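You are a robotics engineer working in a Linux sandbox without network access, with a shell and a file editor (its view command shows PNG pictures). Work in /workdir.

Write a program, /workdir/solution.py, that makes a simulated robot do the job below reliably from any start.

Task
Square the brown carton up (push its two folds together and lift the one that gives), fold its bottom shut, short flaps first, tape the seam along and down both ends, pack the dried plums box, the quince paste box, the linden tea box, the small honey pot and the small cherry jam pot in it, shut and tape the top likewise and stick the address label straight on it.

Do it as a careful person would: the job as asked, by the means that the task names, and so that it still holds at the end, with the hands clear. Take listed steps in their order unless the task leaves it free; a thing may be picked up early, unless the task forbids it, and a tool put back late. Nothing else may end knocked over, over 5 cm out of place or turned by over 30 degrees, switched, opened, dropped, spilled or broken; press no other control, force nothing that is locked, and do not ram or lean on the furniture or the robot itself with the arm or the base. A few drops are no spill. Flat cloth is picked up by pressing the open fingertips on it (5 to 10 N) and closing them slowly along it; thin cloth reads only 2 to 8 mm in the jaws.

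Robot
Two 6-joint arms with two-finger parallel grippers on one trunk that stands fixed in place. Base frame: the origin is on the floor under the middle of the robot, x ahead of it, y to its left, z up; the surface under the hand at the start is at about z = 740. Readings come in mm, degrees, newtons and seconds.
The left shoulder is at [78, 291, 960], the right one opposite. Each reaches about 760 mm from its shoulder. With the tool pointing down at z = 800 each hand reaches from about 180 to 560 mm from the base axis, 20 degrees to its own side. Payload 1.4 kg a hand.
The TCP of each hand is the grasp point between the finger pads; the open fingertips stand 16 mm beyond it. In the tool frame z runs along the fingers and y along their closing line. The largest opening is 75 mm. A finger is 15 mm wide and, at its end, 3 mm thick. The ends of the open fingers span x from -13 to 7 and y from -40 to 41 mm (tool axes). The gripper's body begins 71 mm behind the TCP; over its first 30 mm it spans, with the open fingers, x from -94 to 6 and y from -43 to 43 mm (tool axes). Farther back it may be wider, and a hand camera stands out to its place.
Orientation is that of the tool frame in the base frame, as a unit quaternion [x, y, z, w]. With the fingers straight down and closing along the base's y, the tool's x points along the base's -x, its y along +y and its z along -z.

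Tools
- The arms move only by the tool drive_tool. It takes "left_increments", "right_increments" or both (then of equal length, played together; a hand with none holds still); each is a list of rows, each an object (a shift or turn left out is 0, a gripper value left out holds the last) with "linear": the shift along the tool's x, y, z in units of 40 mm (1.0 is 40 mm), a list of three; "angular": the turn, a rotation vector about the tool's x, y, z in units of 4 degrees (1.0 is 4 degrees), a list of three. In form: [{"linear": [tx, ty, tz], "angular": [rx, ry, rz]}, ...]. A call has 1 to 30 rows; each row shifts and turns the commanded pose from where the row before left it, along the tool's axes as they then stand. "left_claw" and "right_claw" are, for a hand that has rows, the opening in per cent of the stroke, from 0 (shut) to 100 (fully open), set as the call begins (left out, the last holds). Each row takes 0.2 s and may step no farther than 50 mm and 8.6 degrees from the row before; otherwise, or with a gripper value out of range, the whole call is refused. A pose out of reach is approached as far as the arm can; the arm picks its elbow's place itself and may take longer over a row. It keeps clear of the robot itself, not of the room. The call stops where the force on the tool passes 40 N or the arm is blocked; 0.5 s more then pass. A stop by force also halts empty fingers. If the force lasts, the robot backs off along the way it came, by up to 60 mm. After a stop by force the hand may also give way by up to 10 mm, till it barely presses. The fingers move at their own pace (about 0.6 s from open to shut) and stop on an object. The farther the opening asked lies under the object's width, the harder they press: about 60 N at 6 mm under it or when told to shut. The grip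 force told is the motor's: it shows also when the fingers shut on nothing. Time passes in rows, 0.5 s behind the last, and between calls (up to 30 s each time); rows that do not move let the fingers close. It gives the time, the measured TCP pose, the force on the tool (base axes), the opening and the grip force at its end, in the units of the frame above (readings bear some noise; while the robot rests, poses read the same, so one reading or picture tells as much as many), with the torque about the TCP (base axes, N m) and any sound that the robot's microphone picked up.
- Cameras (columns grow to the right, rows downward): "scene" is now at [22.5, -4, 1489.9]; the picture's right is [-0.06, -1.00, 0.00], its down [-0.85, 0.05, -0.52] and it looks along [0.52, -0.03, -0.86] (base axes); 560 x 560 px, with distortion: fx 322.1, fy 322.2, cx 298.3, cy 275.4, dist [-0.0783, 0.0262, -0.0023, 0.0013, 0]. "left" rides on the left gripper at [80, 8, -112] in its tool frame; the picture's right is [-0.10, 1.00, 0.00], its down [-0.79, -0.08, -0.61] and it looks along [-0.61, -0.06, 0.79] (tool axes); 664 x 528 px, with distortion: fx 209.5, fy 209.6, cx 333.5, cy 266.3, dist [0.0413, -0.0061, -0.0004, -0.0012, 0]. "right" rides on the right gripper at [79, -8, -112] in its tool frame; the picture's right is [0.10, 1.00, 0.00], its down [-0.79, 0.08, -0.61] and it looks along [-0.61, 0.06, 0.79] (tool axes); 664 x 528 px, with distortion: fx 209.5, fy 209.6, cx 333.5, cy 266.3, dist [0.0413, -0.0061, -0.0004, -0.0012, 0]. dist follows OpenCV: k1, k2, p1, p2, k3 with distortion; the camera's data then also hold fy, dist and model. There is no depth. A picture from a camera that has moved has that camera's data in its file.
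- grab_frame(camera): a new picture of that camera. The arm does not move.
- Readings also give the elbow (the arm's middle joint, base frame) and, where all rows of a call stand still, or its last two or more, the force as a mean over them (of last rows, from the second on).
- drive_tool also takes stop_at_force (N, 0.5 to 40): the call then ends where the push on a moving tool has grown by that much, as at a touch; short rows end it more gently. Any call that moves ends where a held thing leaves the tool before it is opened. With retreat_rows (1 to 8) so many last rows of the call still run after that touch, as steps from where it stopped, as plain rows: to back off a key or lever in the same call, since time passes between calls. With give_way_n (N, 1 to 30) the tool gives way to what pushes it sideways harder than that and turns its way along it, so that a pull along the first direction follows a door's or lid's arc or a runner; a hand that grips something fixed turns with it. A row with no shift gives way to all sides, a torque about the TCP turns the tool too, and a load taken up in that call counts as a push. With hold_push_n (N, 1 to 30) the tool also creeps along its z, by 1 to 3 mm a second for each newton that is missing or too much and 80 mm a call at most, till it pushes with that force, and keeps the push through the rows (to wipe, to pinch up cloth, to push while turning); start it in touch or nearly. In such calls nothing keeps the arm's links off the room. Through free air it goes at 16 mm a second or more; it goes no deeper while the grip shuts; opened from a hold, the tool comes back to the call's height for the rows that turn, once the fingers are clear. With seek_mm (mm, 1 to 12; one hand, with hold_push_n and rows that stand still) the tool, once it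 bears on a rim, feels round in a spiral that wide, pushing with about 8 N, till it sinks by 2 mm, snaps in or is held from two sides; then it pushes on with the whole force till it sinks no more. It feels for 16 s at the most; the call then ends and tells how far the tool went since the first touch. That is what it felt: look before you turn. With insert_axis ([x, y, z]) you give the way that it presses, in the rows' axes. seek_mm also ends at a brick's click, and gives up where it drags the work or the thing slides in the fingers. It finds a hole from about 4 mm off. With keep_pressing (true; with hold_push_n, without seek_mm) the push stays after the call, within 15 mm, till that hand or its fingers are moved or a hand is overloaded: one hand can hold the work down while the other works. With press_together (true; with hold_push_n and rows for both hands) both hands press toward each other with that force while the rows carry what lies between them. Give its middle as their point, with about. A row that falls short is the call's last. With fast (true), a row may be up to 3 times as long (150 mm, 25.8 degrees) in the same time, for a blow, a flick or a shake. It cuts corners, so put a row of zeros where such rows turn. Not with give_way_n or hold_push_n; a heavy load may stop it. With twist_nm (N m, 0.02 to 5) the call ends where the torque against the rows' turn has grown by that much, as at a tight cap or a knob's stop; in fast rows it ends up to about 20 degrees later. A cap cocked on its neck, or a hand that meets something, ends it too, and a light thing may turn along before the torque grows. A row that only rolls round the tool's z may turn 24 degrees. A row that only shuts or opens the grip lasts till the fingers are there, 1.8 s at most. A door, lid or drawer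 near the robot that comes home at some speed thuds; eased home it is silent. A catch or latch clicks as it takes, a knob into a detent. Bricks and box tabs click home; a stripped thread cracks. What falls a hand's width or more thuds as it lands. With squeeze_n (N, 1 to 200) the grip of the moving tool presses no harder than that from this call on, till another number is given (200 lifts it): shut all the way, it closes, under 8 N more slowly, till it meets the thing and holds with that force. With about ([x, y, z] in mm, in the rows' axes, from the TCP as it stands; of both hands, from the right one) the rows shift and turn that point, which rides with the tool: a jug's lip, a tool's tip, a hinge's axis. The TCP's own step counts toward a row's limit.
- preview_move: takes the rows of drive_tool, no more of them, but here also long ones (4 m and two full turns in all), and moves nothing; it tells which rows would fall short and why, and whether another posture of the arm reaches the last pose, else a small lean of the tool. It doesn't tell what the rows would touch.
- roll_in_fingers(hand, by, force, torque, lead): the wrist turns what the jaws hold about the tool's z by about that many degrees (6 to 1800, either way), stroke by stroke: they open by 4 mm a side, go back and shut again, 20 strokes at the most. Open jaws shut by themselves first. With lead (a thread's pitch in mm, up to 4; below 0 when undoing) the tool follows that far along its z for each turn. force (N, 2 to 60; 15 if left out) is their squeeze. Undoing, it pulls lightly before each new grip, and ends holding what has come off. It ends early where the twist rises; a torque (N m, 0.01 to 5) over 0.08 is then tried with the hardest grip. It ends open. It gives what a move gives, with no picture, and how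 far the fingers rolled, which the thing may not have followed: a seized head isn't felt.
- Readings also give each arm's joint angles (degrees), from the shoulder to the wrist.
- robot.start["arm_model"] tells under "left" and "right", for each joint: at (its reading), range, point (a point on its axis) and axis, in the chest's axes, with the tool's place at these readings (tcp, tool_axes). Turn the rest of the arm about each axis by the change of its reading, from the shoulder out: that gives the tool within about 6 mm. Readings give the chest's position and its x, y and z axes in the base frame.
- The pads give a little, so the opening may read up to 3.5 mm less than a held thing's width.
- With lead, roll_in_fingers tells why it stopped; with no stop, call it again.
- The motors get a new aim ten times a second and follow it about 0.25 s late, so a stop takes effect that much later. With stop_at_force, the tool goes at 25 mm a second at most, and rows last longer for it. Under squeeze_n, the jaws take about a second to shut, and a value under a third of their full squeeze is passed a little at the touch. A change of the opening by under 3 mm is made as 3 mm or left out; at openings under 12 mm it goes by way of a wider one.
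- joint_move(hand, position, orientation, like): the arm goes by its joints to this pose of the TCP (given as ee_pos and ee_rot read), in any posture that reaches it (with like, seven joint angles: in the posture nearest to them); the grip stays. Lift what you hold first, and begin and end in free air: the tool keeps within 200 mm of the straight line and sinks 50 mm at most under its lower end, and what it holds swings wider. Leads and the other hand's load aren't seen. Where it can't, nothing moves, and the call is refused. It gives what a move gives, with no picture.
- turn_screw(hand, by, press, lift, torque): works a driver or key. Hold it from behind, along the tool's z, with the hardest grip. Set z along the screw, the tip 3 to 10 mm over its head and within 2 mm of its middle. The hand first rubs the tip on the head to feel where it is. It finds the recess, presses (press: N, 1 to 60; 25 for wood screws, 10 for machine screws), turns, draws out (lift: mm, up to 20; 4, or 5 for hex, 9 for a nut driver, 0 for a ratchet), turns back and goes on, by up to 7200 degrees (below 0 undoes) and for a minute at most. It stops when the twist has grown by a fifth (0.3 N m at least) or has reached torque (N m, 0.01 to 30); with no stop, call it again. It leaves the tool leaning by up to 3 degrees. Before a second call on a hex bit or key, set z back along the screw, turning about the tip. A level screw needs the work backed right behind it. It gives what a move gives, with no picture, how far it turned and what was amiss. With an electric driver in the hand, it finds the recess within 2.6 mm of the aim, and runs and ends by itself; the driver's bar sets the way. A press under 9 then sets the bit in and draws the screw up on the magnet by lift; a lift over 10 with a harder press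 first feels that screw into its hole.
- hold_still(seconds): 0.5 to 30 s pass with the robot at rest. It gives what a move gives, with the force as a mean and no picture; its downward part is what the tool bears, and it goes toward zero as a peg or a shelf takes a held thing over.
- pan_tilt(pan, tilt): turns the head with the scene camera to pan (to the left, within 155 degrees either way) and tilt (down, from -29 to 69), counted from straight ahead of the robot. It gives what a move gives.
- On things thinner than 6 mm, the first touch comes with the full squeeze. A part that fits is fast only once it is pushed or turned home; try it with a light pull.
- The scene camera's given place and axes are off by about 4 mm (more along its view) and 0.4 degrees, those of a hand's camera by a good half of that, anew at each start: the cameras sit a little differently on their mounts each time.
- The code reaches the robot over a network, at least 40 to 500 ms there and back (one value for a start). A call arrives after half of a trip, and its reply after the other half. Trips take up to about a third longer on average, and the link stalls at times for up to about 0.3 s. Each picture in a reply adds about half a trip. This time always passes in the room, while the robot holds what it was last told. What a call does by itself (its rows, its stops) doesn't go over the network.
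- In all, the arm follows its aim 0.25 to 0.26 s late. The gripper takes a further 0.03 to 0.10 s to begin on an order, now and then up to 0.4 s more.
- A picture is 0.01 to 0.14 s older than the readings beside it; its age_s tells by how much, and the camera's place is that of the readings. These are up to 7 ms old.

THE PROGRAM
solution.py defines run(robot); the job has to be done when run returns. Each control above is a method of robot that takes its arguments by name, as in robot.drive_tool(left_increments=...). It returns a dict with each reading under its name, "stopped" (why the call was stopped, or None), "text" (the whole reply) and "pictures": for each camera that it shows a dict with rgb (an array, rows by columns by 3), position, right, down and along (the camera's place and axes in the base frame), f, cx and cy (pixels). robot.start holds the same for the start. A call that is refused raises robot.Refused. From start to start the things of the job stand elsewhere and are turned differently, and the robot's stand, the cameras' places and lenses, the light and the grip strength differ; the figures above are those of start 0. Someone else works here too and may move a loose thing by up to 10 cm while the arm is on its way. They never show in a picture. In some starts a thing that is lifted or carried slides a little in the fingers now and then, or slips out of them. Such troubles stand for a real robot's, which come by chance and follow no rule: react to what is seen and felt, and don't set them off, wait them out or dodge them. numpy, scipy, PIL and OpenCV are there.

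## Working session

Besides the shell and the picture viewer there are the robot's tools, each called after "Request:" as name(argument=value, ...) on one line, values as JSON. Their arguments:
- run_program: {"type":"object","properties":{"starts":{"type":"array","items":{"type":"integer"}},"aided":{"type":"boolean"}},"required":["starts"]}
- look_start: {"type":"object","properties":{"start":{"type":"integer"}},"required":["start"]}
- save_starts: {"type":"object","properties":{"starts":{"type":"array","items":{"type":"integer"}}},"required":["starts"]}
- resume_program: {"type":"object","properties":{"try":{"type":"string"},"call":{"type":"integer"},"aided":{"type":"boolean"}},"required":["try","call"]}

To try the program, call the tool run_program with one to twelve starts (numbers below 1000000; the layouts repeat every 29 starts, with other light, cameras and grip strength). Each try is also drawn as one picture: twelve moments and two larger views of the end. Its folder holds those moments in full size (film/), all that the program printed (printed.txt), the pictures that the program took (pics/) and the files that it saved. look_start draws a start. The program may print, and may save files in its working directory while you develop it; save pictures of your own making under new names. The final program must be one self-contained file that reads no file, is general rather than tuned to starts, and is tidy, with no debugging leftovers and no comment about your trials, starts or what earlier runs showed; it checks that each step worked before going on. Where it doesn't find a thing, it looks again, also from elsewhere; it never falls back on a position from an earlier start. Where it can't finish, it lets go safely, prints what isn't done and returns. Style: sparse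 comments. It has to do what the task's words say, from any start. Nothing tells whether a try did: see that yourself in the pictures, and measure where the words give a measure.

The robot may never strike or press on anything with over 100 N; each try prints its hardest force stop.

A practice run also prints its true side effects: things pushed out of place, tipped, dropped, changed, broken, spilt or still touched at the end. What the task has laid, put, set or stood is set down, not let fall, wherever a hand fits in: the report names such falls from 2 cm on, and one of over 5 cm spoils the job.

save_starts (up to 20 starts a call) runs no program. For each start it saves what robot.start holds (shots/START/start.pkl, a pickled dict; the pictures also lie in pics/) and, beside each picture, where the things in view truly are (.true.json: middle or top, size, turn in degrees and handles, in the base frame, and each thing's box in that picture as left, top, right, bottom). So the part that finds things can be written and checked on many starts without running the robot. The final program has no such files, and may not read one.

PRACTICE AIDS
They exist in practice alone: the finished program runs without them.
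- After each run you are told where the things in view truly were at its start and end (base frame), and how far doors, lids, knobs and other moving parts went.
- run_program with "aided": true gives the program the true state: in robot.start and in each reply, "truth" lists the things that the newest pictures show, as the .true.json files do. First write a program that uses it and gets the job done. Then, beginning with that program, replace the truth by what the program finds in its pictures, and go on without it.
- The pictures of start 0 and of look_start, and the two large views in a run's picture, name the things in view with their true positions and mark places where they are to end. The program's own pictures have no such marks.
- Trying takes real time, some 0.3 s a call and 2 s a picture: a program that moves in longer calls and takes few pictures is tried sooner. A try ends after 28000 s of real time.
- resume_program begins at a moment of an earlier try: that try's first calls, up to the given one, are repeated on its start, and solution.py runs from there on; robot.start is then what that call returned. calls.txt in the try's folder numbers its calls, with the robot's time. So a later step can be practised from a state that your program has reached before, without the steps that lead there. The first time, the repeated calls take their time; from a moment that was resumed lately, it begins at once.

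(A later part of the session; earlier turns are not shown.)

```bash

    def plan_long(self, box, flap):
        """The left hand turns the flap by its end; while the other long flap is still up, the right holds the short ones down."""
        grips, angles = pinches(ends_only=True), {**self.angles, **dict.fromkeys(SHORT_FLAPS, 88)}
        stages = [(back(flap_frame(box, flap, angle) @ grips, mm), panels(box, {**angles, flap: angle}))
                  for angle, mm in ((self.angles[flap], 50), (self.angles[flap], 0), (36, 0), (LONG_FOLD, 0), (LONG_REST, 50))]
        room, way = self.pick(self.left, stages, (grips[:, 2, 3] < 50) * 2., width=12)
        if room < 0 or max(self.angles[other] for other in LONG_FLAPS) > 25:
            return room, grips[way], None
        holds, left = box @ bars(flap), self.balls_at(self.left, np.array([poses[way] for poses, _ in stages[1:3]]), width=3)
        near = [*panels(box, {**angles, flap: 30})[6:], *left]
        spare, hold = self.pick(self.right, [(holds, near), (lifted(holds, 45), near), (frame(Z * 100 - box[:3, 0] * 25) @ holds, near)], excuse=0, width=0)
        return min(room, spare + 2), grips[way], holds[hold]

    def fold_long(self, flap, wish):
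        self.see_box()
        if self.angles[flap] > 25:
            return True
        grip, bar = self.ready(lambda box: self.plan_long(box, flap), wish)
        box, left, right, start = self.box, self.left, self.right, self.angles[flap]

        def turning(first, last):
            faces = flap_frame(box, flap, np.linspace(first, last, int((last - first) / 3) + 2)[1:])
            poses, force = faces @ grip, -Z * 8
            torques = np.cross(faces[:, :3, 3] - poses[:, :3, 3], force) + faces[:, :3, 0] * 250
            self.push((left, poses, np.c_[np.tile(force, (len(poses), 1)), torques]))

        self.pinch(left, flap_frame(box, flap, start) @ grip, mm=50)
        if bar is not None:
            above, heights = frame(Z * 100 - box[:3, 0] * 25) @ bar, np.arange(40, -1, -4)
            self.grip(right, 0)
            self.travel(right, above, margin=8)
            self.slide(right, lifted(bar, 45))
            self.settle(right)
            self.push((right, lifted(bar, heights), np.outer(np.interp(heights, [0, 35], [5, 0]), -Z)))
        turning(start, 36)
        if bar is not None:
            self.slide(right, lifted(bar, 45), above)
            self.park(right)
        turning(36, LONG_FOLD)
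        self.push((left, flap_frame(box, flap, np.linspace(LONG_FOLD, LONG_REST, 8)) @ grip))
        self.seen.update(dict.fromkeys(SHORT_FLAPS, 86))
        self.note(box, {**dict.fromkeys(SHORT_FLAPS, 86), flap: LONG_REST - 3})
        self.release(left, PINCH_WIDTH, 50)
E
cat > i_taping.py <<'E'
from h_folding import *


# ---------------------------------------------------------------- taping and turning over

TAPING_GRASP = frame([25, 0, 27], turn(Y, -27) @ DOWN @ turn(Z, 180))
ROLLER, ROLLER_RADIUS = np.array([206., -33, 29]), 12
TOP_START = ROLLER_RADIUS * np.pi / 2      # distances along the roller's way, from the first edge
TOP_END = TOP_START + 2 * OUTSIDE[0]
LAST_WALL, TAIL = TOP_END + TOP_START, 47
CORNER_WIDTH, TURNING_HEIGHT = 62, TABLE + 198


def tape_way(distance):
    """The roller's axis and the way that it presses, in the carton's frame."""
    normal = turn(Y, np.interp(distance, [0, TOP_START, TOP_END, LAST_WALL], [0, 90, 90, 180])) @ X
    along = np.interp(distance, [TOP_START, TOP_END], [-OUTSIDE[0], OUTSIDE[0]])
    return xyz(along, 0, OUTSIDE[2] + np.minimum(distance, 0) - np.maximum(distance - LAST_WALL, 0)) - normal * ROLLER_RADIUS, normal


def gun_hand(box, distance, tilt, out=0.):
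    axis, normal = tape_way(distance)
    return box @ tip_at(axis - normal * np.expand_dims(out, -1), np.c_[-Z, -X, Y] @ turn(Z, -tilt), ROLLER) @ TAPING_GRASP


def roofs():
    """The open fingers astride the seam."""
    along, lean, flip = ways((60, 48, 72), (28, 20, 36, 44), (180, 0))
    return tip_at(xyz(along, 0, OUTSIDE[2]), turn(Y, lean) @ DOWN @ turn(Z, flip)), np.abs(along - 60) * .15 + np.abs(lean - 28) * .1 + (flip == 0)


def cornering(corner, way, share, out=0.):
    """The open fingers astride an upright edge; the hand dips toward the table before the carton is turned and after."""
    yaw, skew, flip, before, after = way
    inward = unit([-corner[0], -corner[1], 0])
    axes = turn(Z, yaw) @ pointing(inward, np.cross(Z, inward)) @ turn(Z, skew)
    middle = (OUTSIDE - np.abs(axes[..., 1]) * CORNER_WIDTH / 2) * [*corner, 0]
    return tip_at(middle, axes @ turn(Y, before * (1 - share) - after * share) @ turn(Z, flip), xyz(-1, 0, 14 + out))


def tumbling(box, goal, share, height):
    """The carton on its way to goal, turned over about a diagonal."""
    start, diagonal = spot(box), OUTSIDE * [1, -1, 0]
    step = spot(goal) - start - [0, 0, 2 * heading(diagonal)]
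    step[2] = wrap(step[2], 180)
    return stand(*np.moveaxis(start + np.multiply.outer(share, step), -1, 0), height) @ frame(axes=turn(diagonal, 180 * np.asarray(share)))


class Taper(Folder):
    def __init__(self, robot):
        super().__init__(robot)
        self.taped = False

    def plan_taping(self, box):
        first, last = ways((5, 15, -5), (-62, -56, -68))
        keys = ((-TAIL, first, 16), (-TAIL, first, 0), (TOP_START / 2, first, 20), (125, first, 0), (190, (first + last) / 2, 0),
                (TOP_END - 9, last, 0), (LAST_WALL, last, 4), (LAST_WALL + TAIL, last, 0), (LAST_WALL + TAIL, last, 28))
        poses, held = [gun_hand(box, *key) for key in keys], dict(thing=self.gun, grasp=TAPING_GRASP, width=22)
        room, way = self.pick(self.right, [(pose, solid(box)) for pose in poses], np.abs(first - 5) * .1 + np.abs(last + 62) * .4, **held)
        if room < 0:
            return room, None, None, None
        right = self.balls_at(self.right, np.array(poses)[:, way], **held)
        holds, cost = roofs()
        spare, roof = self.pick(self.left, [(lifted(box @ holds, 80), []), (box @ holds, [*solid(box), right[1], right[3]])], cost, width=75)
        axes = ATTITUDES[ATTITUDES[:, 2, 2] < -.45]
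        rests = np.concatenate([tip_at(apply(box, [along, -52, OUTSIDE[2]]), axes) for along in (10, -40, 60)])
        more, rest = self.pick(self.left, [(lifted(rests, 25), []), (rests, [*solid(box), right[5], right[7]])], rests[:, 2, 2] * 4 + 4, width=0)
        return min(room, spare, more), (first[way], last[way]), box @ holds[roof], rests[rest]

    def roller(self, box):
        return apply(inverse(box) @ self.right.pose @ inverse(TAPING_GRASP), ROLLER)

    def feel(self, box, distance):
        """Moves the roller toward the card till it stays behind; the carton's frame as felt."""
        arm, (axis, normal) = self.right, tape_way(distance)
        start, first, way, gone = arm.goal, self.roller(box), box[:3, :3] @ normal, 0
        for _ in range(6):
            self.slide(arm, frame(way * (gone + 9)) @ start, mm=3)
            before, gone = gone, (self.roller(box) - first) @ normal
            if gone - before < 3.6 and (self.roller(box) - axis) @ normal > -10:
                return box @ frame(normal * ((self.roller(box) - axis) @ normal + .7))
        raise Trouble('the roller does not meet the carton')

    def roll(self, box, distances, tilts, forces, outs=0., step=3):
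        distances, tilts, forces, outs = np.broadcast_arrays(np.atleast_1d(distances), tilts, forces, outs)
        (axes, normals), poses = tape_way(distances), gun_hand(box, distances, tilts, outs)
        normals = normals @ box[:3, :3].T
        pushes = normals * forces[:, None]
        self.follow(self.right, poses, np.c_[pushes, np.cross(apply(box, axes) - poses[:, :3, 3], pushes)], apply(inverse(TAPING_GRASP), ROLLER),
                    [normal if force else None for normal, force in zip(normals, forces)], step)

    def round_edge(self, box, first, last, tilt):
        """Through the air, as a pressed roller would shoot over the edge."""
        self.roll(box, first, tilt, [1.5, 0], [0, 1.5], step=2)
        self.roll(box, np.linspace(first, last, 10)[1:], tilt, 0, [3, 4, 4, 4, 4, 4, 4, 3, 2])
        self.roll(box, last, tilt, [0, 0, 1, 2.5, 4], [2, .5, 0, 0, 0], step=1)

    def lay_tape(self, tilts, roof, rest):
        """One strip up a wall, along the seam and down the other wall; whether each stretch was heard to run off unbroken."""
        box, left, right, (first, last), heard = self.box, self.left, self.right, tilts, []
        self.grip(left, 75)
        self.travel(left, lifted(roof, 80), margin=8)
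        self.settle(left)
        heights = np.arange(75, -1, -5)
        self.push((left, lifted(roof, heights), np.outer(np.interp(heights, [0, 45, 55], [20, 6, 0]), -Z)))
        if gap(roof, left.pose)[2] > 12:
            raise Trouble('the flaps do not go down')
        self.blocks['carton'] = solid(box)
        self.travel(right, gun_hand(box, TOP_START + 25, first, 16), margin=5)
        self.settle(right)
        box = self.feel(box, TOP_START + 25)
        self.slide(right, *gun_hand(box, np.array([TOP_START + 25, TOP_START / 2, -10, -TAIL]), first, [16, 20, 16, 16]), mm=8)
        self.settle(right)
        box = self.feel(box, -TAIL)
        self.roll(box, -TAIL, first, [1, 2.5, 4])
        self.sounds = []
        self.roll(box, np.linspace(3 - TAIL, -10, 12), first, 4)
        heard.append(self.sounds.count('rip'))
        self.round_edge(box, -10, TOP_START + 8, first)
        self.roll(box, np.arange(TOP_START + 13, 125, 5), first, 6, step=4)
        self.lean_on(left, 16, 0)
        self.slide(left, lifted(left.goal, 40))
        self.park(left)
        distances = np.linspace(125, TOP_END - 9, 24)
        self.roll(box, distances, np.interp(distances, [130, TOP_END - 9], tilts), 6, step=4)
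        self.roll(box, TOP_END - 9, last, [3, 1], step=2)
        heard.append(self.sounds.count('rip'))
        box = lifted(box, self.roller(box)[2] + 1 - tape_way(TOP_END)[0][2])
        self.grip(left, 0)
        self.travel(left, lifted(rest, 25), margin=5)
        self.slide(left, rest, mm=5)
        self.lean_on(left, 0, 12)
        self.round_edge(box, TOP_END - 9, LAST_WALL + 15, last)
        self.roll(box, np.linspace(LAST_WALL + 18, LAST_WALL + TAIL, 10), last, 4, step=2)
        heard.append(self.sounds.count('rip'))
        whole = 'snap' not in self.sounds and np.diff([0, *heard]).min() > 0
        self.roll(box, LAST_WALL + TAIL, last, [3, 2, 1, 0], step=2)
        self.roll(box, LAST_WALL + TAIL, last, 0, np.arange(4, 30, 5))
        self.lean_on(left, 12, 0)
        self.slide(left, lifted(rest, 40))
        self.park(left)
        return whole

    def tape_up(self, wish):
        self.see_box()
        self.sealed = min(self.angles[flap] for flap in LONG_FLAPS) > 80
        if self.sealed and self.taped:
            return True
        plan = self.ready(self.plan_taping, wish)
        self.see(self.gun)
        park = self.gun.pose
        self.take_up(self.gun, *self.choose_grasp(self.gun, TAPING_GRASP[None], TAPING_GRASP[None]))
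        self.gun.set_aside = park
        self.taped = self.lay_tape(*plan)
        self.seen.update(dict.fromkeys(SHORT_FLAPS, 90))
        self.note(self.box, dict.fromkeys(FLAPS, 90))
        self.put_down(self.right, park)

    def plan_turning(self, box, goal):
        turns = ways((-20, -10, 0, 10, 20), (-20, -10, 0, 10, 20), (0, 180), (0, 10, 20, 30, 40), (10, 20, 30, 40))
        cost = np.abs(turns[:2]).sum(0) * .15 + turns[3:].sum(0) * .03
        keys = [(0, ON_FLAPS, 45), (0, ON_FLAPS, 0), *[(share, TURNING_HEIGHT, 0) for share in np.linspace(0, 1, 7)], (1, ON_BOTTOM, 0), (1, ON_BOTTOM, 45)]
        room, picked = ROOMY, []
        for arm, corner in (self.left, (1, -1)), (self.right, (-1, 1)):
            stages = [(pose @ cornering(corner, turns, share, out), moved(pose, [cuboid(-OUTSIDE - Z * FLAP, OUTSIDE)]))
                      for share, height, out in keys for pose in [tumbling(box, goal, share, height)]]
            spare, way = self.pick(arm, stages, cost, excuse=24, width=CORNER_WIDTH)
            room = min(room, spare)
            picked.append((arm, corner, turns[:, way]))
            if room < 0:
                break
        return room, picked

    def plan_turn_over(self, box):
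        leeway, wish = self.gauge(FOOT, ['carton'], 10), [420, 0, spot(box)[2] - 62]
        return self.site(leeway, *around(wish, (90, 90, 24)), lambda goal: self.plan_turning(box, goal)[0], tries=6)

    def turn_over(self):
        """Between the open fingers of both hands, which hold two opposite edges."""
        self.see_box()
        if not self.sealed:
            return True
        goal, = self.ready(self.plan_turn_over, [440, 0, 130])
        box, (_, picked) = self.box, self.plan_turning(self.box, goal)

        def both(shares, heights, outs, forces):
            shares, heights, outs, forces = np.broadcast_arrays(np.atleast_1d(shares), heights, outs, forces)
            poses = tumbling(box, goal, shares, heights)
            self.push(*[(arm, poses @ cornering(corner, way, shares, outs), poses[:, :3, :3] @ unit(OUTSIDE * [*corner, 0]) * -forces[:, None])
                        for arm, corner, way in picked], regardless=True)

        for arm, corner, way in picked:
            self.grip(arm, CORNER_WIDTH)
            self.travel(arm, box @ cornering(corner, way, 0, 45), margin=5)
            self.settle(arm)
        both(0, ON_FLAPS, np.linspace(38, 0, 7), 0)
        both(0, ON_FLAPS, 0, np.linspace(0, 7, 5)[1:])
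        both(0, np.linspace(ON_FLAPS, TURNING_HEIGHT, 9)[1:], 0, 7)
        both(np.linspace(0, 1, 31)[1:], TURNING_HEIGHT, 0, 7)
        both(1, np.linspace(TURNING_HEIGHT, ON_BOTTOM - 3, 16)[1:], 0, 7)
        self.sealed, self.taped, self.seen = False, False, dict.fromkeys(FLAPS, 0.)
        self.note(lifted(goal, ON_BOTTOM - TABLE), self.seen)
        both(1, ON_BOTTOM, 0, np.linspace(7, 0, 5)[1:])
        both(1, ON_BOTTOM, np.linspace(5, 45, 6), 0)
E
cat > j_job.py <<'E'
from i_taping import *


# ---------------------------------------------------------------- the job

LANE = {'left': 310, 'right': 370}      # things keep so far from the middle, out of the carton's way
# in the carton: the fingertips' x and y, what the thing rests on, the hand's lean to the side, how far the thing reaches past the tips
SLOTS = {'dried plums box': (-28, -36, 0, -20, 22), 'linden tea box': (-28, 24, 0, 5, 20), 'honey pot': (30, -33, 0, -20, 0),
         'cherry jam pot': (30, 24, 0, 5, 0), 'quince paste box': (-26, 20, 43, 2, -20)}
PACKING_LEAN, PACKING_DEPTH, FLOOR = 12, 14, 7 - OUTSIDE[2]
LABEL_HALF, LABEL_FREE = 57, 97


def packing_grasps(thing):
    grasp = tip_at([-SLOTS[thing.name][4], 0, thing.size[2] - PACKING_DEPTH], turn(Y, -PACKING_LEAN) @ DOWN)
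    return frame(axes=turn(Z, np.arange(0, 360, 15 if thing.round else 180))) @ grasp


def lowering(box, thing, lean, sway, share):
    """The tool on its way from above the flaps (share 0) down to the thing's slot (1)."""
    x, y, bed, side, _ = SLOTS[thing.name]
    below = thing.size[2] - PACKING_DEPTH
    bottom = FLOOR + bed + 1 + below * np.cos(np.radians(side)) + thing.size[1] / 2 * np.sin(np.radians(abs(side)))
    top, entry = HALF[2] + FLAP + below + 24, max(40, bottom + 25)
    place = [np.interp(share, [0, .6, .85, 1], values) for values in ([x * .6, x, x, x], [y * .3, y * .7, y, y], [top, entry, bottom + 18, bottom])]
    late = np.minimum(share / .6, 1)
    return box @ tip_at(xyz(*place), turn(X, sway + (side - sway) * late) @ turn(Z, 180 * (x < 0)) @ turn(Y, (lean - PACKING_LEAN) * late - lean) @ DOWN)


def label_pinch(dip, slant, flip):
    """The fingertips on the label's edge; x runs along the label."""
    return tip_at(np.zeros(3), turn(Y, dip) @ turn(Z, slant) @ pointing(X, Z) @ turn(Z, flip))


def laying(site, slant, flip, height):
    """The label's far end meets the carton first and stays there while the hand comes down."""
    reach = np.sqrt(LABEL_FREE ** 2 - np.minimum(height, 66) ** 2)
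    return site @ frame(xyz(LABEL_HALF - reach, 0, height)) @ label_pinch(32, slant, flip)


class Job(Taper):
    def __init__(self, robot):
        super().__init__(robot)
        self.gun_home, self.gun_grasp, self.packed, self.labelled = None, None, set(), None

    def reserve_gun_park(self):
        gun, places = self.gun, ways(range(200, 640, 15), range(-640, -300, 15), range(-180, 180, 10)).T
        self.gun_home, (self.gun_grasp, _) = gun.pose, self.choose_grasp(gun, *grasps(gun))
        corners = np.vstack([apply(pose, HULL * half) for pose, half in gun.body])
        inmost = (stand(*places.T)[:, 1] @ np.c_[corners, np.ones(len(corners))].T).max(1)
        pots = [thing for thing in self.goods if thing.round]
        crowding = sum(box_distance(np.r_[thing.pose[:3, 3], 0] - np.c_[apply_all(stand(*places.T), gun.middle), np.zeros(len(places))],
                                    np.eye(4), np.zeros(3)) < 150 for thing in pots)
        cost = np.clip(inmost + LANE['right'] + 10, 0, None) * 2 + crowding * 15
        gun.set_aside = self.free_site(gun, places, cost, [self.gun_grasp, TAPING_GRASP], [thing.name for thing in pots] + ['carton'])
        self.reserved = moved(gun.set_aside, [(pose, half + 18) for pose, half in gun.body])
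        return True

    def set_aside(self, thing):
        """Moves one of the goods out of the way, or nearer, if need be."""
        self.see(thing)
        arm, here = self.arm_for(thing), spot(thing.pose)
        side, lane = SIGN[arm.side], LANE[arm.side]
        if thing.set_aside is not None and np.linalg.norm(gap(thing.set_aside, thing.pose)[:2]) < 25:
            return True
        clear = self.gauge(thing.body, list(self.blocks), 99, self.reserved)(here)[0] > 0
        if clear and side * here[1] > lane - 20 and self.plan_taking(thing, thing.pose, packing_grasps(thing))[0] > 7:
            return True
        tool, grasp = self.choose_grasp(thing, *grasps(thing))
        places = ways(range(200, 640, 15), np.arange(200, 660, 15) * side, range(0, 360, 30)).T
        cost = np.clip(lane + 30 - side * places[:, 1], 0, None) * 2 + np.linalg.norm(places[:, :2] - here[:2], axis=1) * .1
        cost += np.clip(np.linalg.norm(places[:, :2] - arm.points[0, :2], axis=1) - 440, 0, None)
        thing.set_aside = self.free_site(thing, places, cost, [grasp, packing_grasps(thing)])
        self.take_up(thing, tool, grasp)
        self.put_down(arm, thing.set_aside)

    def move_gun(self, goal):
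        self.see(self.gun)
        if (np.abs(gap(self.gun.pose, goal)[[0, 1, 5]]) < [20, 20, 10]).all():
            return True
        self.take_up(self.gun, self.gun_grasp, self.gun_grasp)
        self.put_down(self.right, goal)

    def plan_packing(self, box, thing):
        lean, sway = ways((12, 20, 28, 36), (0, -10, -20, -30))
        stages = [(lowering(box, thing, lean, sway, share), panels(box, self.angles)) for share in (0, .2, .4, .6, 1)]
        room, way = self.pick(self.arm_for(thing), stages, lean * .1 + np.abs(sway - SLOTS[thing.name][3]) * .1, width=thing.size[1] + 4)
        return room + 3, lean[way], sway[way]

    def pack(self, thing):
        self.see_box()
        if thing.name in self.packed:
            if self.find(self.look(), thing) is None:
                return True
            self.packed.remove(thing.name)
        arm = self.arm_for(thing)
        lean, sway = self.ready(lambda box: self.plan_packing(box, thing), [390, 0, 90])
        self.see(thing)
        grips = packing_grasps(thing)
        if self.plan_taking(thing, thing.pose, grips)[0] < 2:
            thing.set_aside = None
            return self.set_aside(thing) and False
        self.take_up(thing, *self.choose_grasp(thing, grips, grips))
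        path = lowering(self.box, thing, lean, sway, np.linspace(0, 1, 21))
        self.travel(arm, path[0], margin=6)
        self.check_held(arm)
        self.settle(arm)
        self.push((arm, path[:18]))
        self.settle(arm, times=2)
        self.push((arm, path[18:]))
        self.packed.add(thing.name)
        self.grip(arm, arm.width + 9, squeeze_n=200)
        arm.hold(None)
        self.slide(arm, back(path[-1], 18), *path[12::-2])

    def plan_label(self, box, slant, flip):
        way, side = ways((180, 0, 90, 270), (-33, 33))
        sites = box @ frame(xyz(0, side * (way % 180 == 0), OUTSIDE[2]), turn(Z, way))
        stages = [(laying(sites, slant, flip, height), solid(box)) for height in (100, 66, 6)] + [(back(laying(sites, slant, flip, 6), 50), [])]
        room, pick = self.pick(self.left, stages, (way > 0) * (way != 180) * 6., excuse=20, width=4)
        if room < 0:
            return room, None, None
        axes, cost = pressing((0, 12, 24, 36))
        presses, left = tip_at(apply(sites[pick], [12, 0, 0]), axes), self.balls_at(self.left, stages[2][0][pick], width=10)[0]
        spare, press = self.pick(self.right, [(lifted(presses, 30), [left]), (presses, [left, *solid(box)])], cost, width=0)
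        return min(room, spare), sites[pick], presses[press]

    def stick_label(self):
        label, left, right = self.label, self.left, self.right
        self.see_box()
        if self.labelled is not None:
            return True
        self.see(label)
        dip, slant, flip = ways((25, 33, 41), (0, -15, 15, -30, 30), (0, 180))
        grips = frame(xyz(13 - LABEL_HALF - 7 * np.abs(np.sin(np.radians(slant))), 0, 75)) @ label_pinch(dip, slant, flip)
        stages = [(label.pose @ frame(offset) @ grips, moved(label.pose, label.body[:1])) for offset in ([-35, 0, 0], [0, 0, 0], [-10, 0, 60])]
        room, way = self.pick(left, stages, (dip - 25) * .3 + np.abs(slant) * .15, [label.name], excuse=20, width=24)
        enough(room, 'take the label')
        self.reserved = moved(self.gun_home, [(pose, half + 25) for pose, half in self.gun.body])
        site, press = self.ready(lambda box: self.plan_label(box, slant[way], flip[way]), [420, -20, 100], (150, 180, 42))
        self.grip(left, 24)
        self.travel(left, stages[0][0][way], margin=8)
        self.settle(left)
        self.confirm(left, label)
        self.slide(left, label.pose @ frame(-X * 20) @ grips[way], label.pose @ grips[way], mm=5)
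        self.settle(left)
        self.grip(left, 0)
        self.slide(left, *label.pose @ frame([[-5, 0, 20], [-10, 0, 50], [-20, 0, 110]]) @ grips[way], mm=4)
        left.load = np.array([[x, 0, 70, 32.] for x in (-16, 14)])
        path = laying(site, slant[way], flip[way], np.r_[100:66:-6, 66:5:-4])
        self.travel(left, path[0], margin=8)
        left.hold(None)
        self.push((left, path[:7]))
        self.settle(left)
        self.push((left, path[7:]))
        self.labelled = inverse(self.box) @ site
        self.grip(right, 0)
        self.travel(right, lifted(press, 30), margin=5)
        self.settle(right)
        self.slide(right, press, mm=5)
        self.lean_on(right, 0, 8)
        self.grip(left, 10)
        self.slide(left, frame(site[:3, 0] * -30 + Z * 4) @ path[-1], mm=3)
        self.slide(left, frame(site[:3, 0] * -60 + Z * 40) @ path[-1])
        self.park(left)
        self.lean_on(right, 8, 0)
        self.slide(right, lifted(press, 30))

    def let_go(self):
        """Puts down what is held and gets both hands clear."""
        for arm in self.arms.values():
            with suppress(Trouble, self.robot.Refused):
                self.drive({arm: [arm.aim]}, {arm: [np.zeros(6)]})
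                if arm.thing:
                    self.slide(arm, lifted(arm.goal, 30))
            with suppress(Trouble, self.robot.Refused):
                if arm.thing is self.gun:
                    self.put_down(arm, self.gun.set_aside)
                elif arm.thing:
                    places = ways(range(200, 640, 15), np.arange(100, 660, 15) * SIGN[arm.side], range(0, 360, 30)).T
                    self.put_down(arm, self.free_site(arm.thing, places, np.abs(np.abs(places[:, 1]) - 400), [arm.grasp]))
                elif np.abs(arm.aim - PARKED).max() > 3:
                    self.release(arm, max(arm.width, PINCH_WIDTH) if arm.width > 1.2 else 0, 40)
        with suppress(Trouble, self.robot.Refused):
            self.park()

    def attempt(self, step, *details):
        """Each step first looks whether it is done, so it is repeated till it says so."""
        reason = 'it does not come out right'
        for _ in range(7):
            try:
                if step(*details):
                    return
            except (Trouble, self.robot.Refused) as trouble:
                reason = trouble
                self.let_go()
        raise Trouble(reason)

    def steps(self):
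        def closing(end):
            yield 'fold the short flaps of the ' + end, self.fold_short
            yield 'fold a long flap of the ' + end, self.fold_long, (0, 1), [470, -115, 98]
            yield 'fold the other long flap of the ' + end, self.fold_long, (0, -1), [490, -135, 132]
            yield 'tape the ' + end, self.tape_up, [490, -135, 132]

        yield 'find the things', self.survey
        yield 'find a place for the tape gun', self.reserve_gun_park
        for thing in sorted(self.goods, key=lambda thing: thing.pose[0, 3]):
            yield 'move the %s out of the way' % thing.name, self.set_aside, thing
        yield 'move the tape gun out of the way', self.move_gun, self.gun.set_aside
        yield 'square the carton up', self.square_up
        yield 'stand the carton up', self.stand_up
        yield from closing('bottom')
        yield 'turn the carton over', self.turn_over
        for thing in self.goods:
            yield 'pack the ' + thing.name, self.pack, thing
        yield from closing('top')
        yield 'stick the label on', self.stick_label
        yield 'put the tape gun back', self.move_gun, self.gun_home


def run(robot):
    job = Job(robot)
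    for name, *step in job.steps():
        try:
            job.attempt(*step)
        except Trouble as trouble:
            print('Not done: %s, and what follows (%s).' % (name, trouble))
            return
    print('Done.')
E
python3 - <<'E'
p='/workdir/src/j_job.py'; s=open(p).read()
a=s.index("        crowding = sum("); b=s.index("        cost = np.clip(inmost")
s=s[:a]+'''        middles = (stand(*places.T) @ np.r_[gun.middle, 1])[:, :2]
        crowding = sum(np.linalg.norm(middles - thing.pose[:2, 3], axis=1) < 150 for thing in pots)
'''+s[b:]
open(p,'w').write(s)
p='/workdir/src/a_core.py'; s=open(p).read()
s=s.replace('import contextmanager','import contextmanager, suppress'); open(p,'w').write(s)
p='/workdir/src/e_eyes.py'; s=open(p).read()
s=s.replace("""                    del self.blocks['things']
                    return
""","""                    del self.blocks['things']
                    return True
"""); open(p,'w').write(s)
E
cat > /workdir/dev/dry.py <<'E'
"""offline run of the whole job with perfect perception: python3 dev/dry.py LAYOUT... [-v] [-s FIRSTSTEP]"""
import sys,os,pickle,glob,time,traceback,copy; sys.path[:0]=['/workdir/src','/workdir/dev']
from j_job import *
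from lay import layout
np.set_printoptions(precision=0,suppress=True,linewidth=200)
V='-v' in sys.argv
class Mock:
    class Refused(Exception): pass
    def __init__(s,st): s.start=st; s.r=dict(st,stopped=None,text=''); s.rows=0; s.calls=0
    def drive_tool(s,**k): s.rows+=len(k.get('left_increments') or k['right_increments'])+4; s.calls+=1; return s.r
    def hold_still(s,**k): return s.r
    preview_move=joint_move=pan_tilt=hold_still
class Dry(Job):
    notes=None
    def say(s,*a): s.notes.append(' '.join(str(x) for x in a))
    def take(s,r):
        for a in s.arms.values(): a.read_q=a.aim-a.slack(a.aim); a.read_pose=a.nominal(a.read_q)
        return r
    def settle(s,*a,**k): pass
    def look(s,c='scene'): return None
    def find(s,v,t): return None
    def see(s,*t): s.park()
    def confirm(s,*a): pass
    def see_tube(s): s.park(); s.blocks['carton']=tube(s.base,s.opening)
    def see_box(s): s.park(); s.seen=dict(s.angles); s.note(s.box)
    def check_held(s,a,last=None): a.width=a.thing.size[1]
    def feel(s,box,d): return box
    def roller(s,box): return tape_way(TOP_END)[0]-Z
    def roll(s,*a,**k): super().roll(*a,**k); s.sounds.append('rip')
    def grip(s,a,mm,**k): a.width=2.6 if mm==0 and a.width in(30,74) else mm; s.robot.rows+=8; return 2.6 if mm==0 else mm
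    def survey(s): s.park(); return True
    def drive(s,paths,leads=None,**k):
        n=max(map(len,paths.values())); Q={a:np.array(padded(paths.get(a,[a.aim]),n)) for a in s.arms.values()}
        o=['%s self %.0f'%(a.side,d) for a in paths for d in[s.self_room(a,Q[a]+np.array(padded((leads or {}).get(a,[a.lead]),n))).min()] if d<-1]
        d=ball_distance(*[a.balls(q) for a,q in Q.items()]).min(); o+=['arms %.0f'%d]*int(d<28)
        for a in paths:
            b=a.balls(Q[a])
            o+=['%s %s %.0f'%(a.side,nm,d) for nm,bl in s.blocks.items() if bl and nm not in('carton','table') and nm not in s.skip for d in [min(box_distance(b,*x).min() for x in bl)] if d<1]
        if o: s.say('!',[f.name for f in traceback.extract_stack() if 'src' in f.filename and 'motion' not in f.filename][-1],*o)
        return super().drive(paths,leads,**k)
    skip=()
    def reach(s,arm,pose,o,mm=55,thing=None):
        s.skip=(thing.name,) if thing else ()
        return super().reach(arm,pose,o,mm,thing)
    def put_down(s,arm,pose):
        s.skip=(arm.thing.name,); s.say('put',spot(pose)); super().put_down(arm,pose)
    def carry(s,p): s.say('carry',p[-1]); super().carry(p)
    def drag(s,p,*a): r=super().drag(p,*a); s.say('drag',spot(r)); return r
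    def ready(s,plan,*a):
        r=super().ready(plan,*a); s.say('r=%.0f'%plan(s.box)[0]); return r
    def let_go(s):
        e=sys.exc_info(); s.say('TROUBLE',e[1],[(f.name,f.lineno) for f in traceback.extract_tb(e[2])[1:]]); raise StopIteration
def world(n):
    """start, table, leaflet, flat, poses"""
    f='/workdir/dev/worlds/%d.pkl'%n
    return pickle.load(open(f,'rb'))
def make(n,seed=0):
    st,table,leaflet,flat,poses=world(n); j=Dry(Mock(st)); j.notes=[]
    for a in j.arms.values(): a.offset=np.array([0,-.3,1.3,-1.1,.5,5.]); a.reset()
    j.table,j.leaflet=table,leaflet; j.blocks['table']=[block(table[0]@frame(-Z*50),[*table[1][:2]*2,100])]
    j.blocks['leaflet']=moved(leaflet,[(LEAFLET[0][0]@frame([30,0,0]),LEAFLET[0][1]+[30,0,0])]); j.base=flat@LOWER_WALL; j.blocks['carton']=tube(j.base,2)
    for t in(j.gun,j.label,*j.goods): j.place(t,poses[t.name])
    return j
def go(n,until=None):
    j=make(n); t00=time.time(); out=[]
    for name,*step in j.steps():
        if until and name.startswith(until): return j
        j.notes=[]; t=time.time(); r=j.robot.rows; ok=True
        try: j.attempt(*step)
        except StopIteration: ok=False
        except Trouble as e: j.say('FAILED',e); ok=False
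        bad=any(x[0] in'!TF' or (x[:2]=='r=' and float(x[2:])<5) for x in j.notes)
        if V or bad: out.append('  %-40s %4.0fs cpu %4.0fs  %s'%(name,(j.robot.rows-r)*.2,time.time()-t,'; '.join(dict.fromkeys(j.notes))))
        if not ok: break
    print('%d: %s sim %.0fs cpu %.0fs calls %d'%(n,'ok' if ok else 'FAIL',j.robot.rows*.2,time.time()-t00,j.robot.calls),*out,sep='\n',flush=True); return j
if __name__=='__main__':
    L=[int(a) for a in sys.argv[1:] if a.isdigit()] or sorted(int(os.path.basename(f)[:-4]) for f in glob.glob('/workdir/dev/worlds/*.pkl'))
    if len(L)==1: go(L[0])
    else:
        from multiprocessing import Pool
        def one(n): go(n)
        with Pool(2) as p: p.map(one,L,1)
E
mkdir -p /workdir/dev/worlds; cat > /tmp/w.py <<'E'
import sys; sys.path[:0]=['/workdir/src','/workdir/dev']
from ds import *
for n in SETS:
    b,shots,T=replay(n); v=shots[0][2]; b.find_table(v); b.find_leaflet(v); flat=b.find_flat(v); P={}
    for t in(b.gun,b.label,*sorted(b.goods,key=lambda t:t.round)):
        p=b.find(v,t); b.place(t,p); e=thing_err(T,t); P[t.name]=p
        if p is None or (e is not None and abs(e).max()>16): print(n,t.name,e)
    st=load(n)[0]
    for c in st['pictures'].values(): c.pop('rgb')
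    pickle.dump((st,b.table,b.leaflet,flat,P),open('/workdir/dev/worlds/%d.pkl'%(n%29),'wb'))
    print(n,'table x %.0f y %.0f..%.0f yaw %.0f'%(b.table[0][0,3]-b.table[1][0],b.table[0][1,3]-b.table[1][1],b.table[0][1,3]+b.table[1][1],spot(b.table[0])[2]),'leaflet',spot(b.leaflet).round())
E
cd /workdir; export OMP_NUM_THREADS=1 OPENBLAS_NUM_THREADS=1; time python3 /tmp/w.py
```

```text
0 table x 247 y -689..592 yaw -0 leaflet [703. -48.  -0.]
1 table x 278 y -592..682 yaw 0 leaflet [753. -77.  -2.]
2 table x 225 y -630..640 yaw 0 leaflet [742.  90.   6.]
3 table x 195 y -635..635 yaw 0 leaflet [631.  96. -15.]
4 table x 192 y -639..627 yaw 0 leaflet [608.  75.   6.]
5 table x 341 y -637..652 yaw -0 leaflet [793.  72.  -1.]
6 table x 280 y -690..590 yaw 0 leaflet [793. -40.  -0.]
7 table x 190 y -640..645 yaw 0 leaflet [ 655. -111.   11.]
8 table x 346 y -583..689 yaw -0 leaflet [834.  20.  -4.]
9 table x 250 y -685..585 yaw 0 leaflet [ 680. -102.    2.]
10 table x 196 y -735..542 yaw -0 leaflet [682.  22.  -1.]
11 table x 195 y -680..595 yaw 0 leaflet [699. -57.  -3.]
12 table x 255 y -690..590 yaw 0 leaflet [713. -47.   0.]
13 table x 185 y -585..695 yaw 0 leaflet [605.   4. -15.]
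14 table x 290 y -630..650 yaw 0 leaflet [785. -51. -10.]
15 table x 297 y -586..687 yaw -0 leaflet [801. 108.   4.]
16 table x 340 y -640..645 yaw 0 leaflet [847.  61.  -3.]
17 table x 190 y -640..635 yaw 0 leaflet [675.  -5.   1.]
real	0m24.946s
user	0m24.306s
sys	0m0.556s
```

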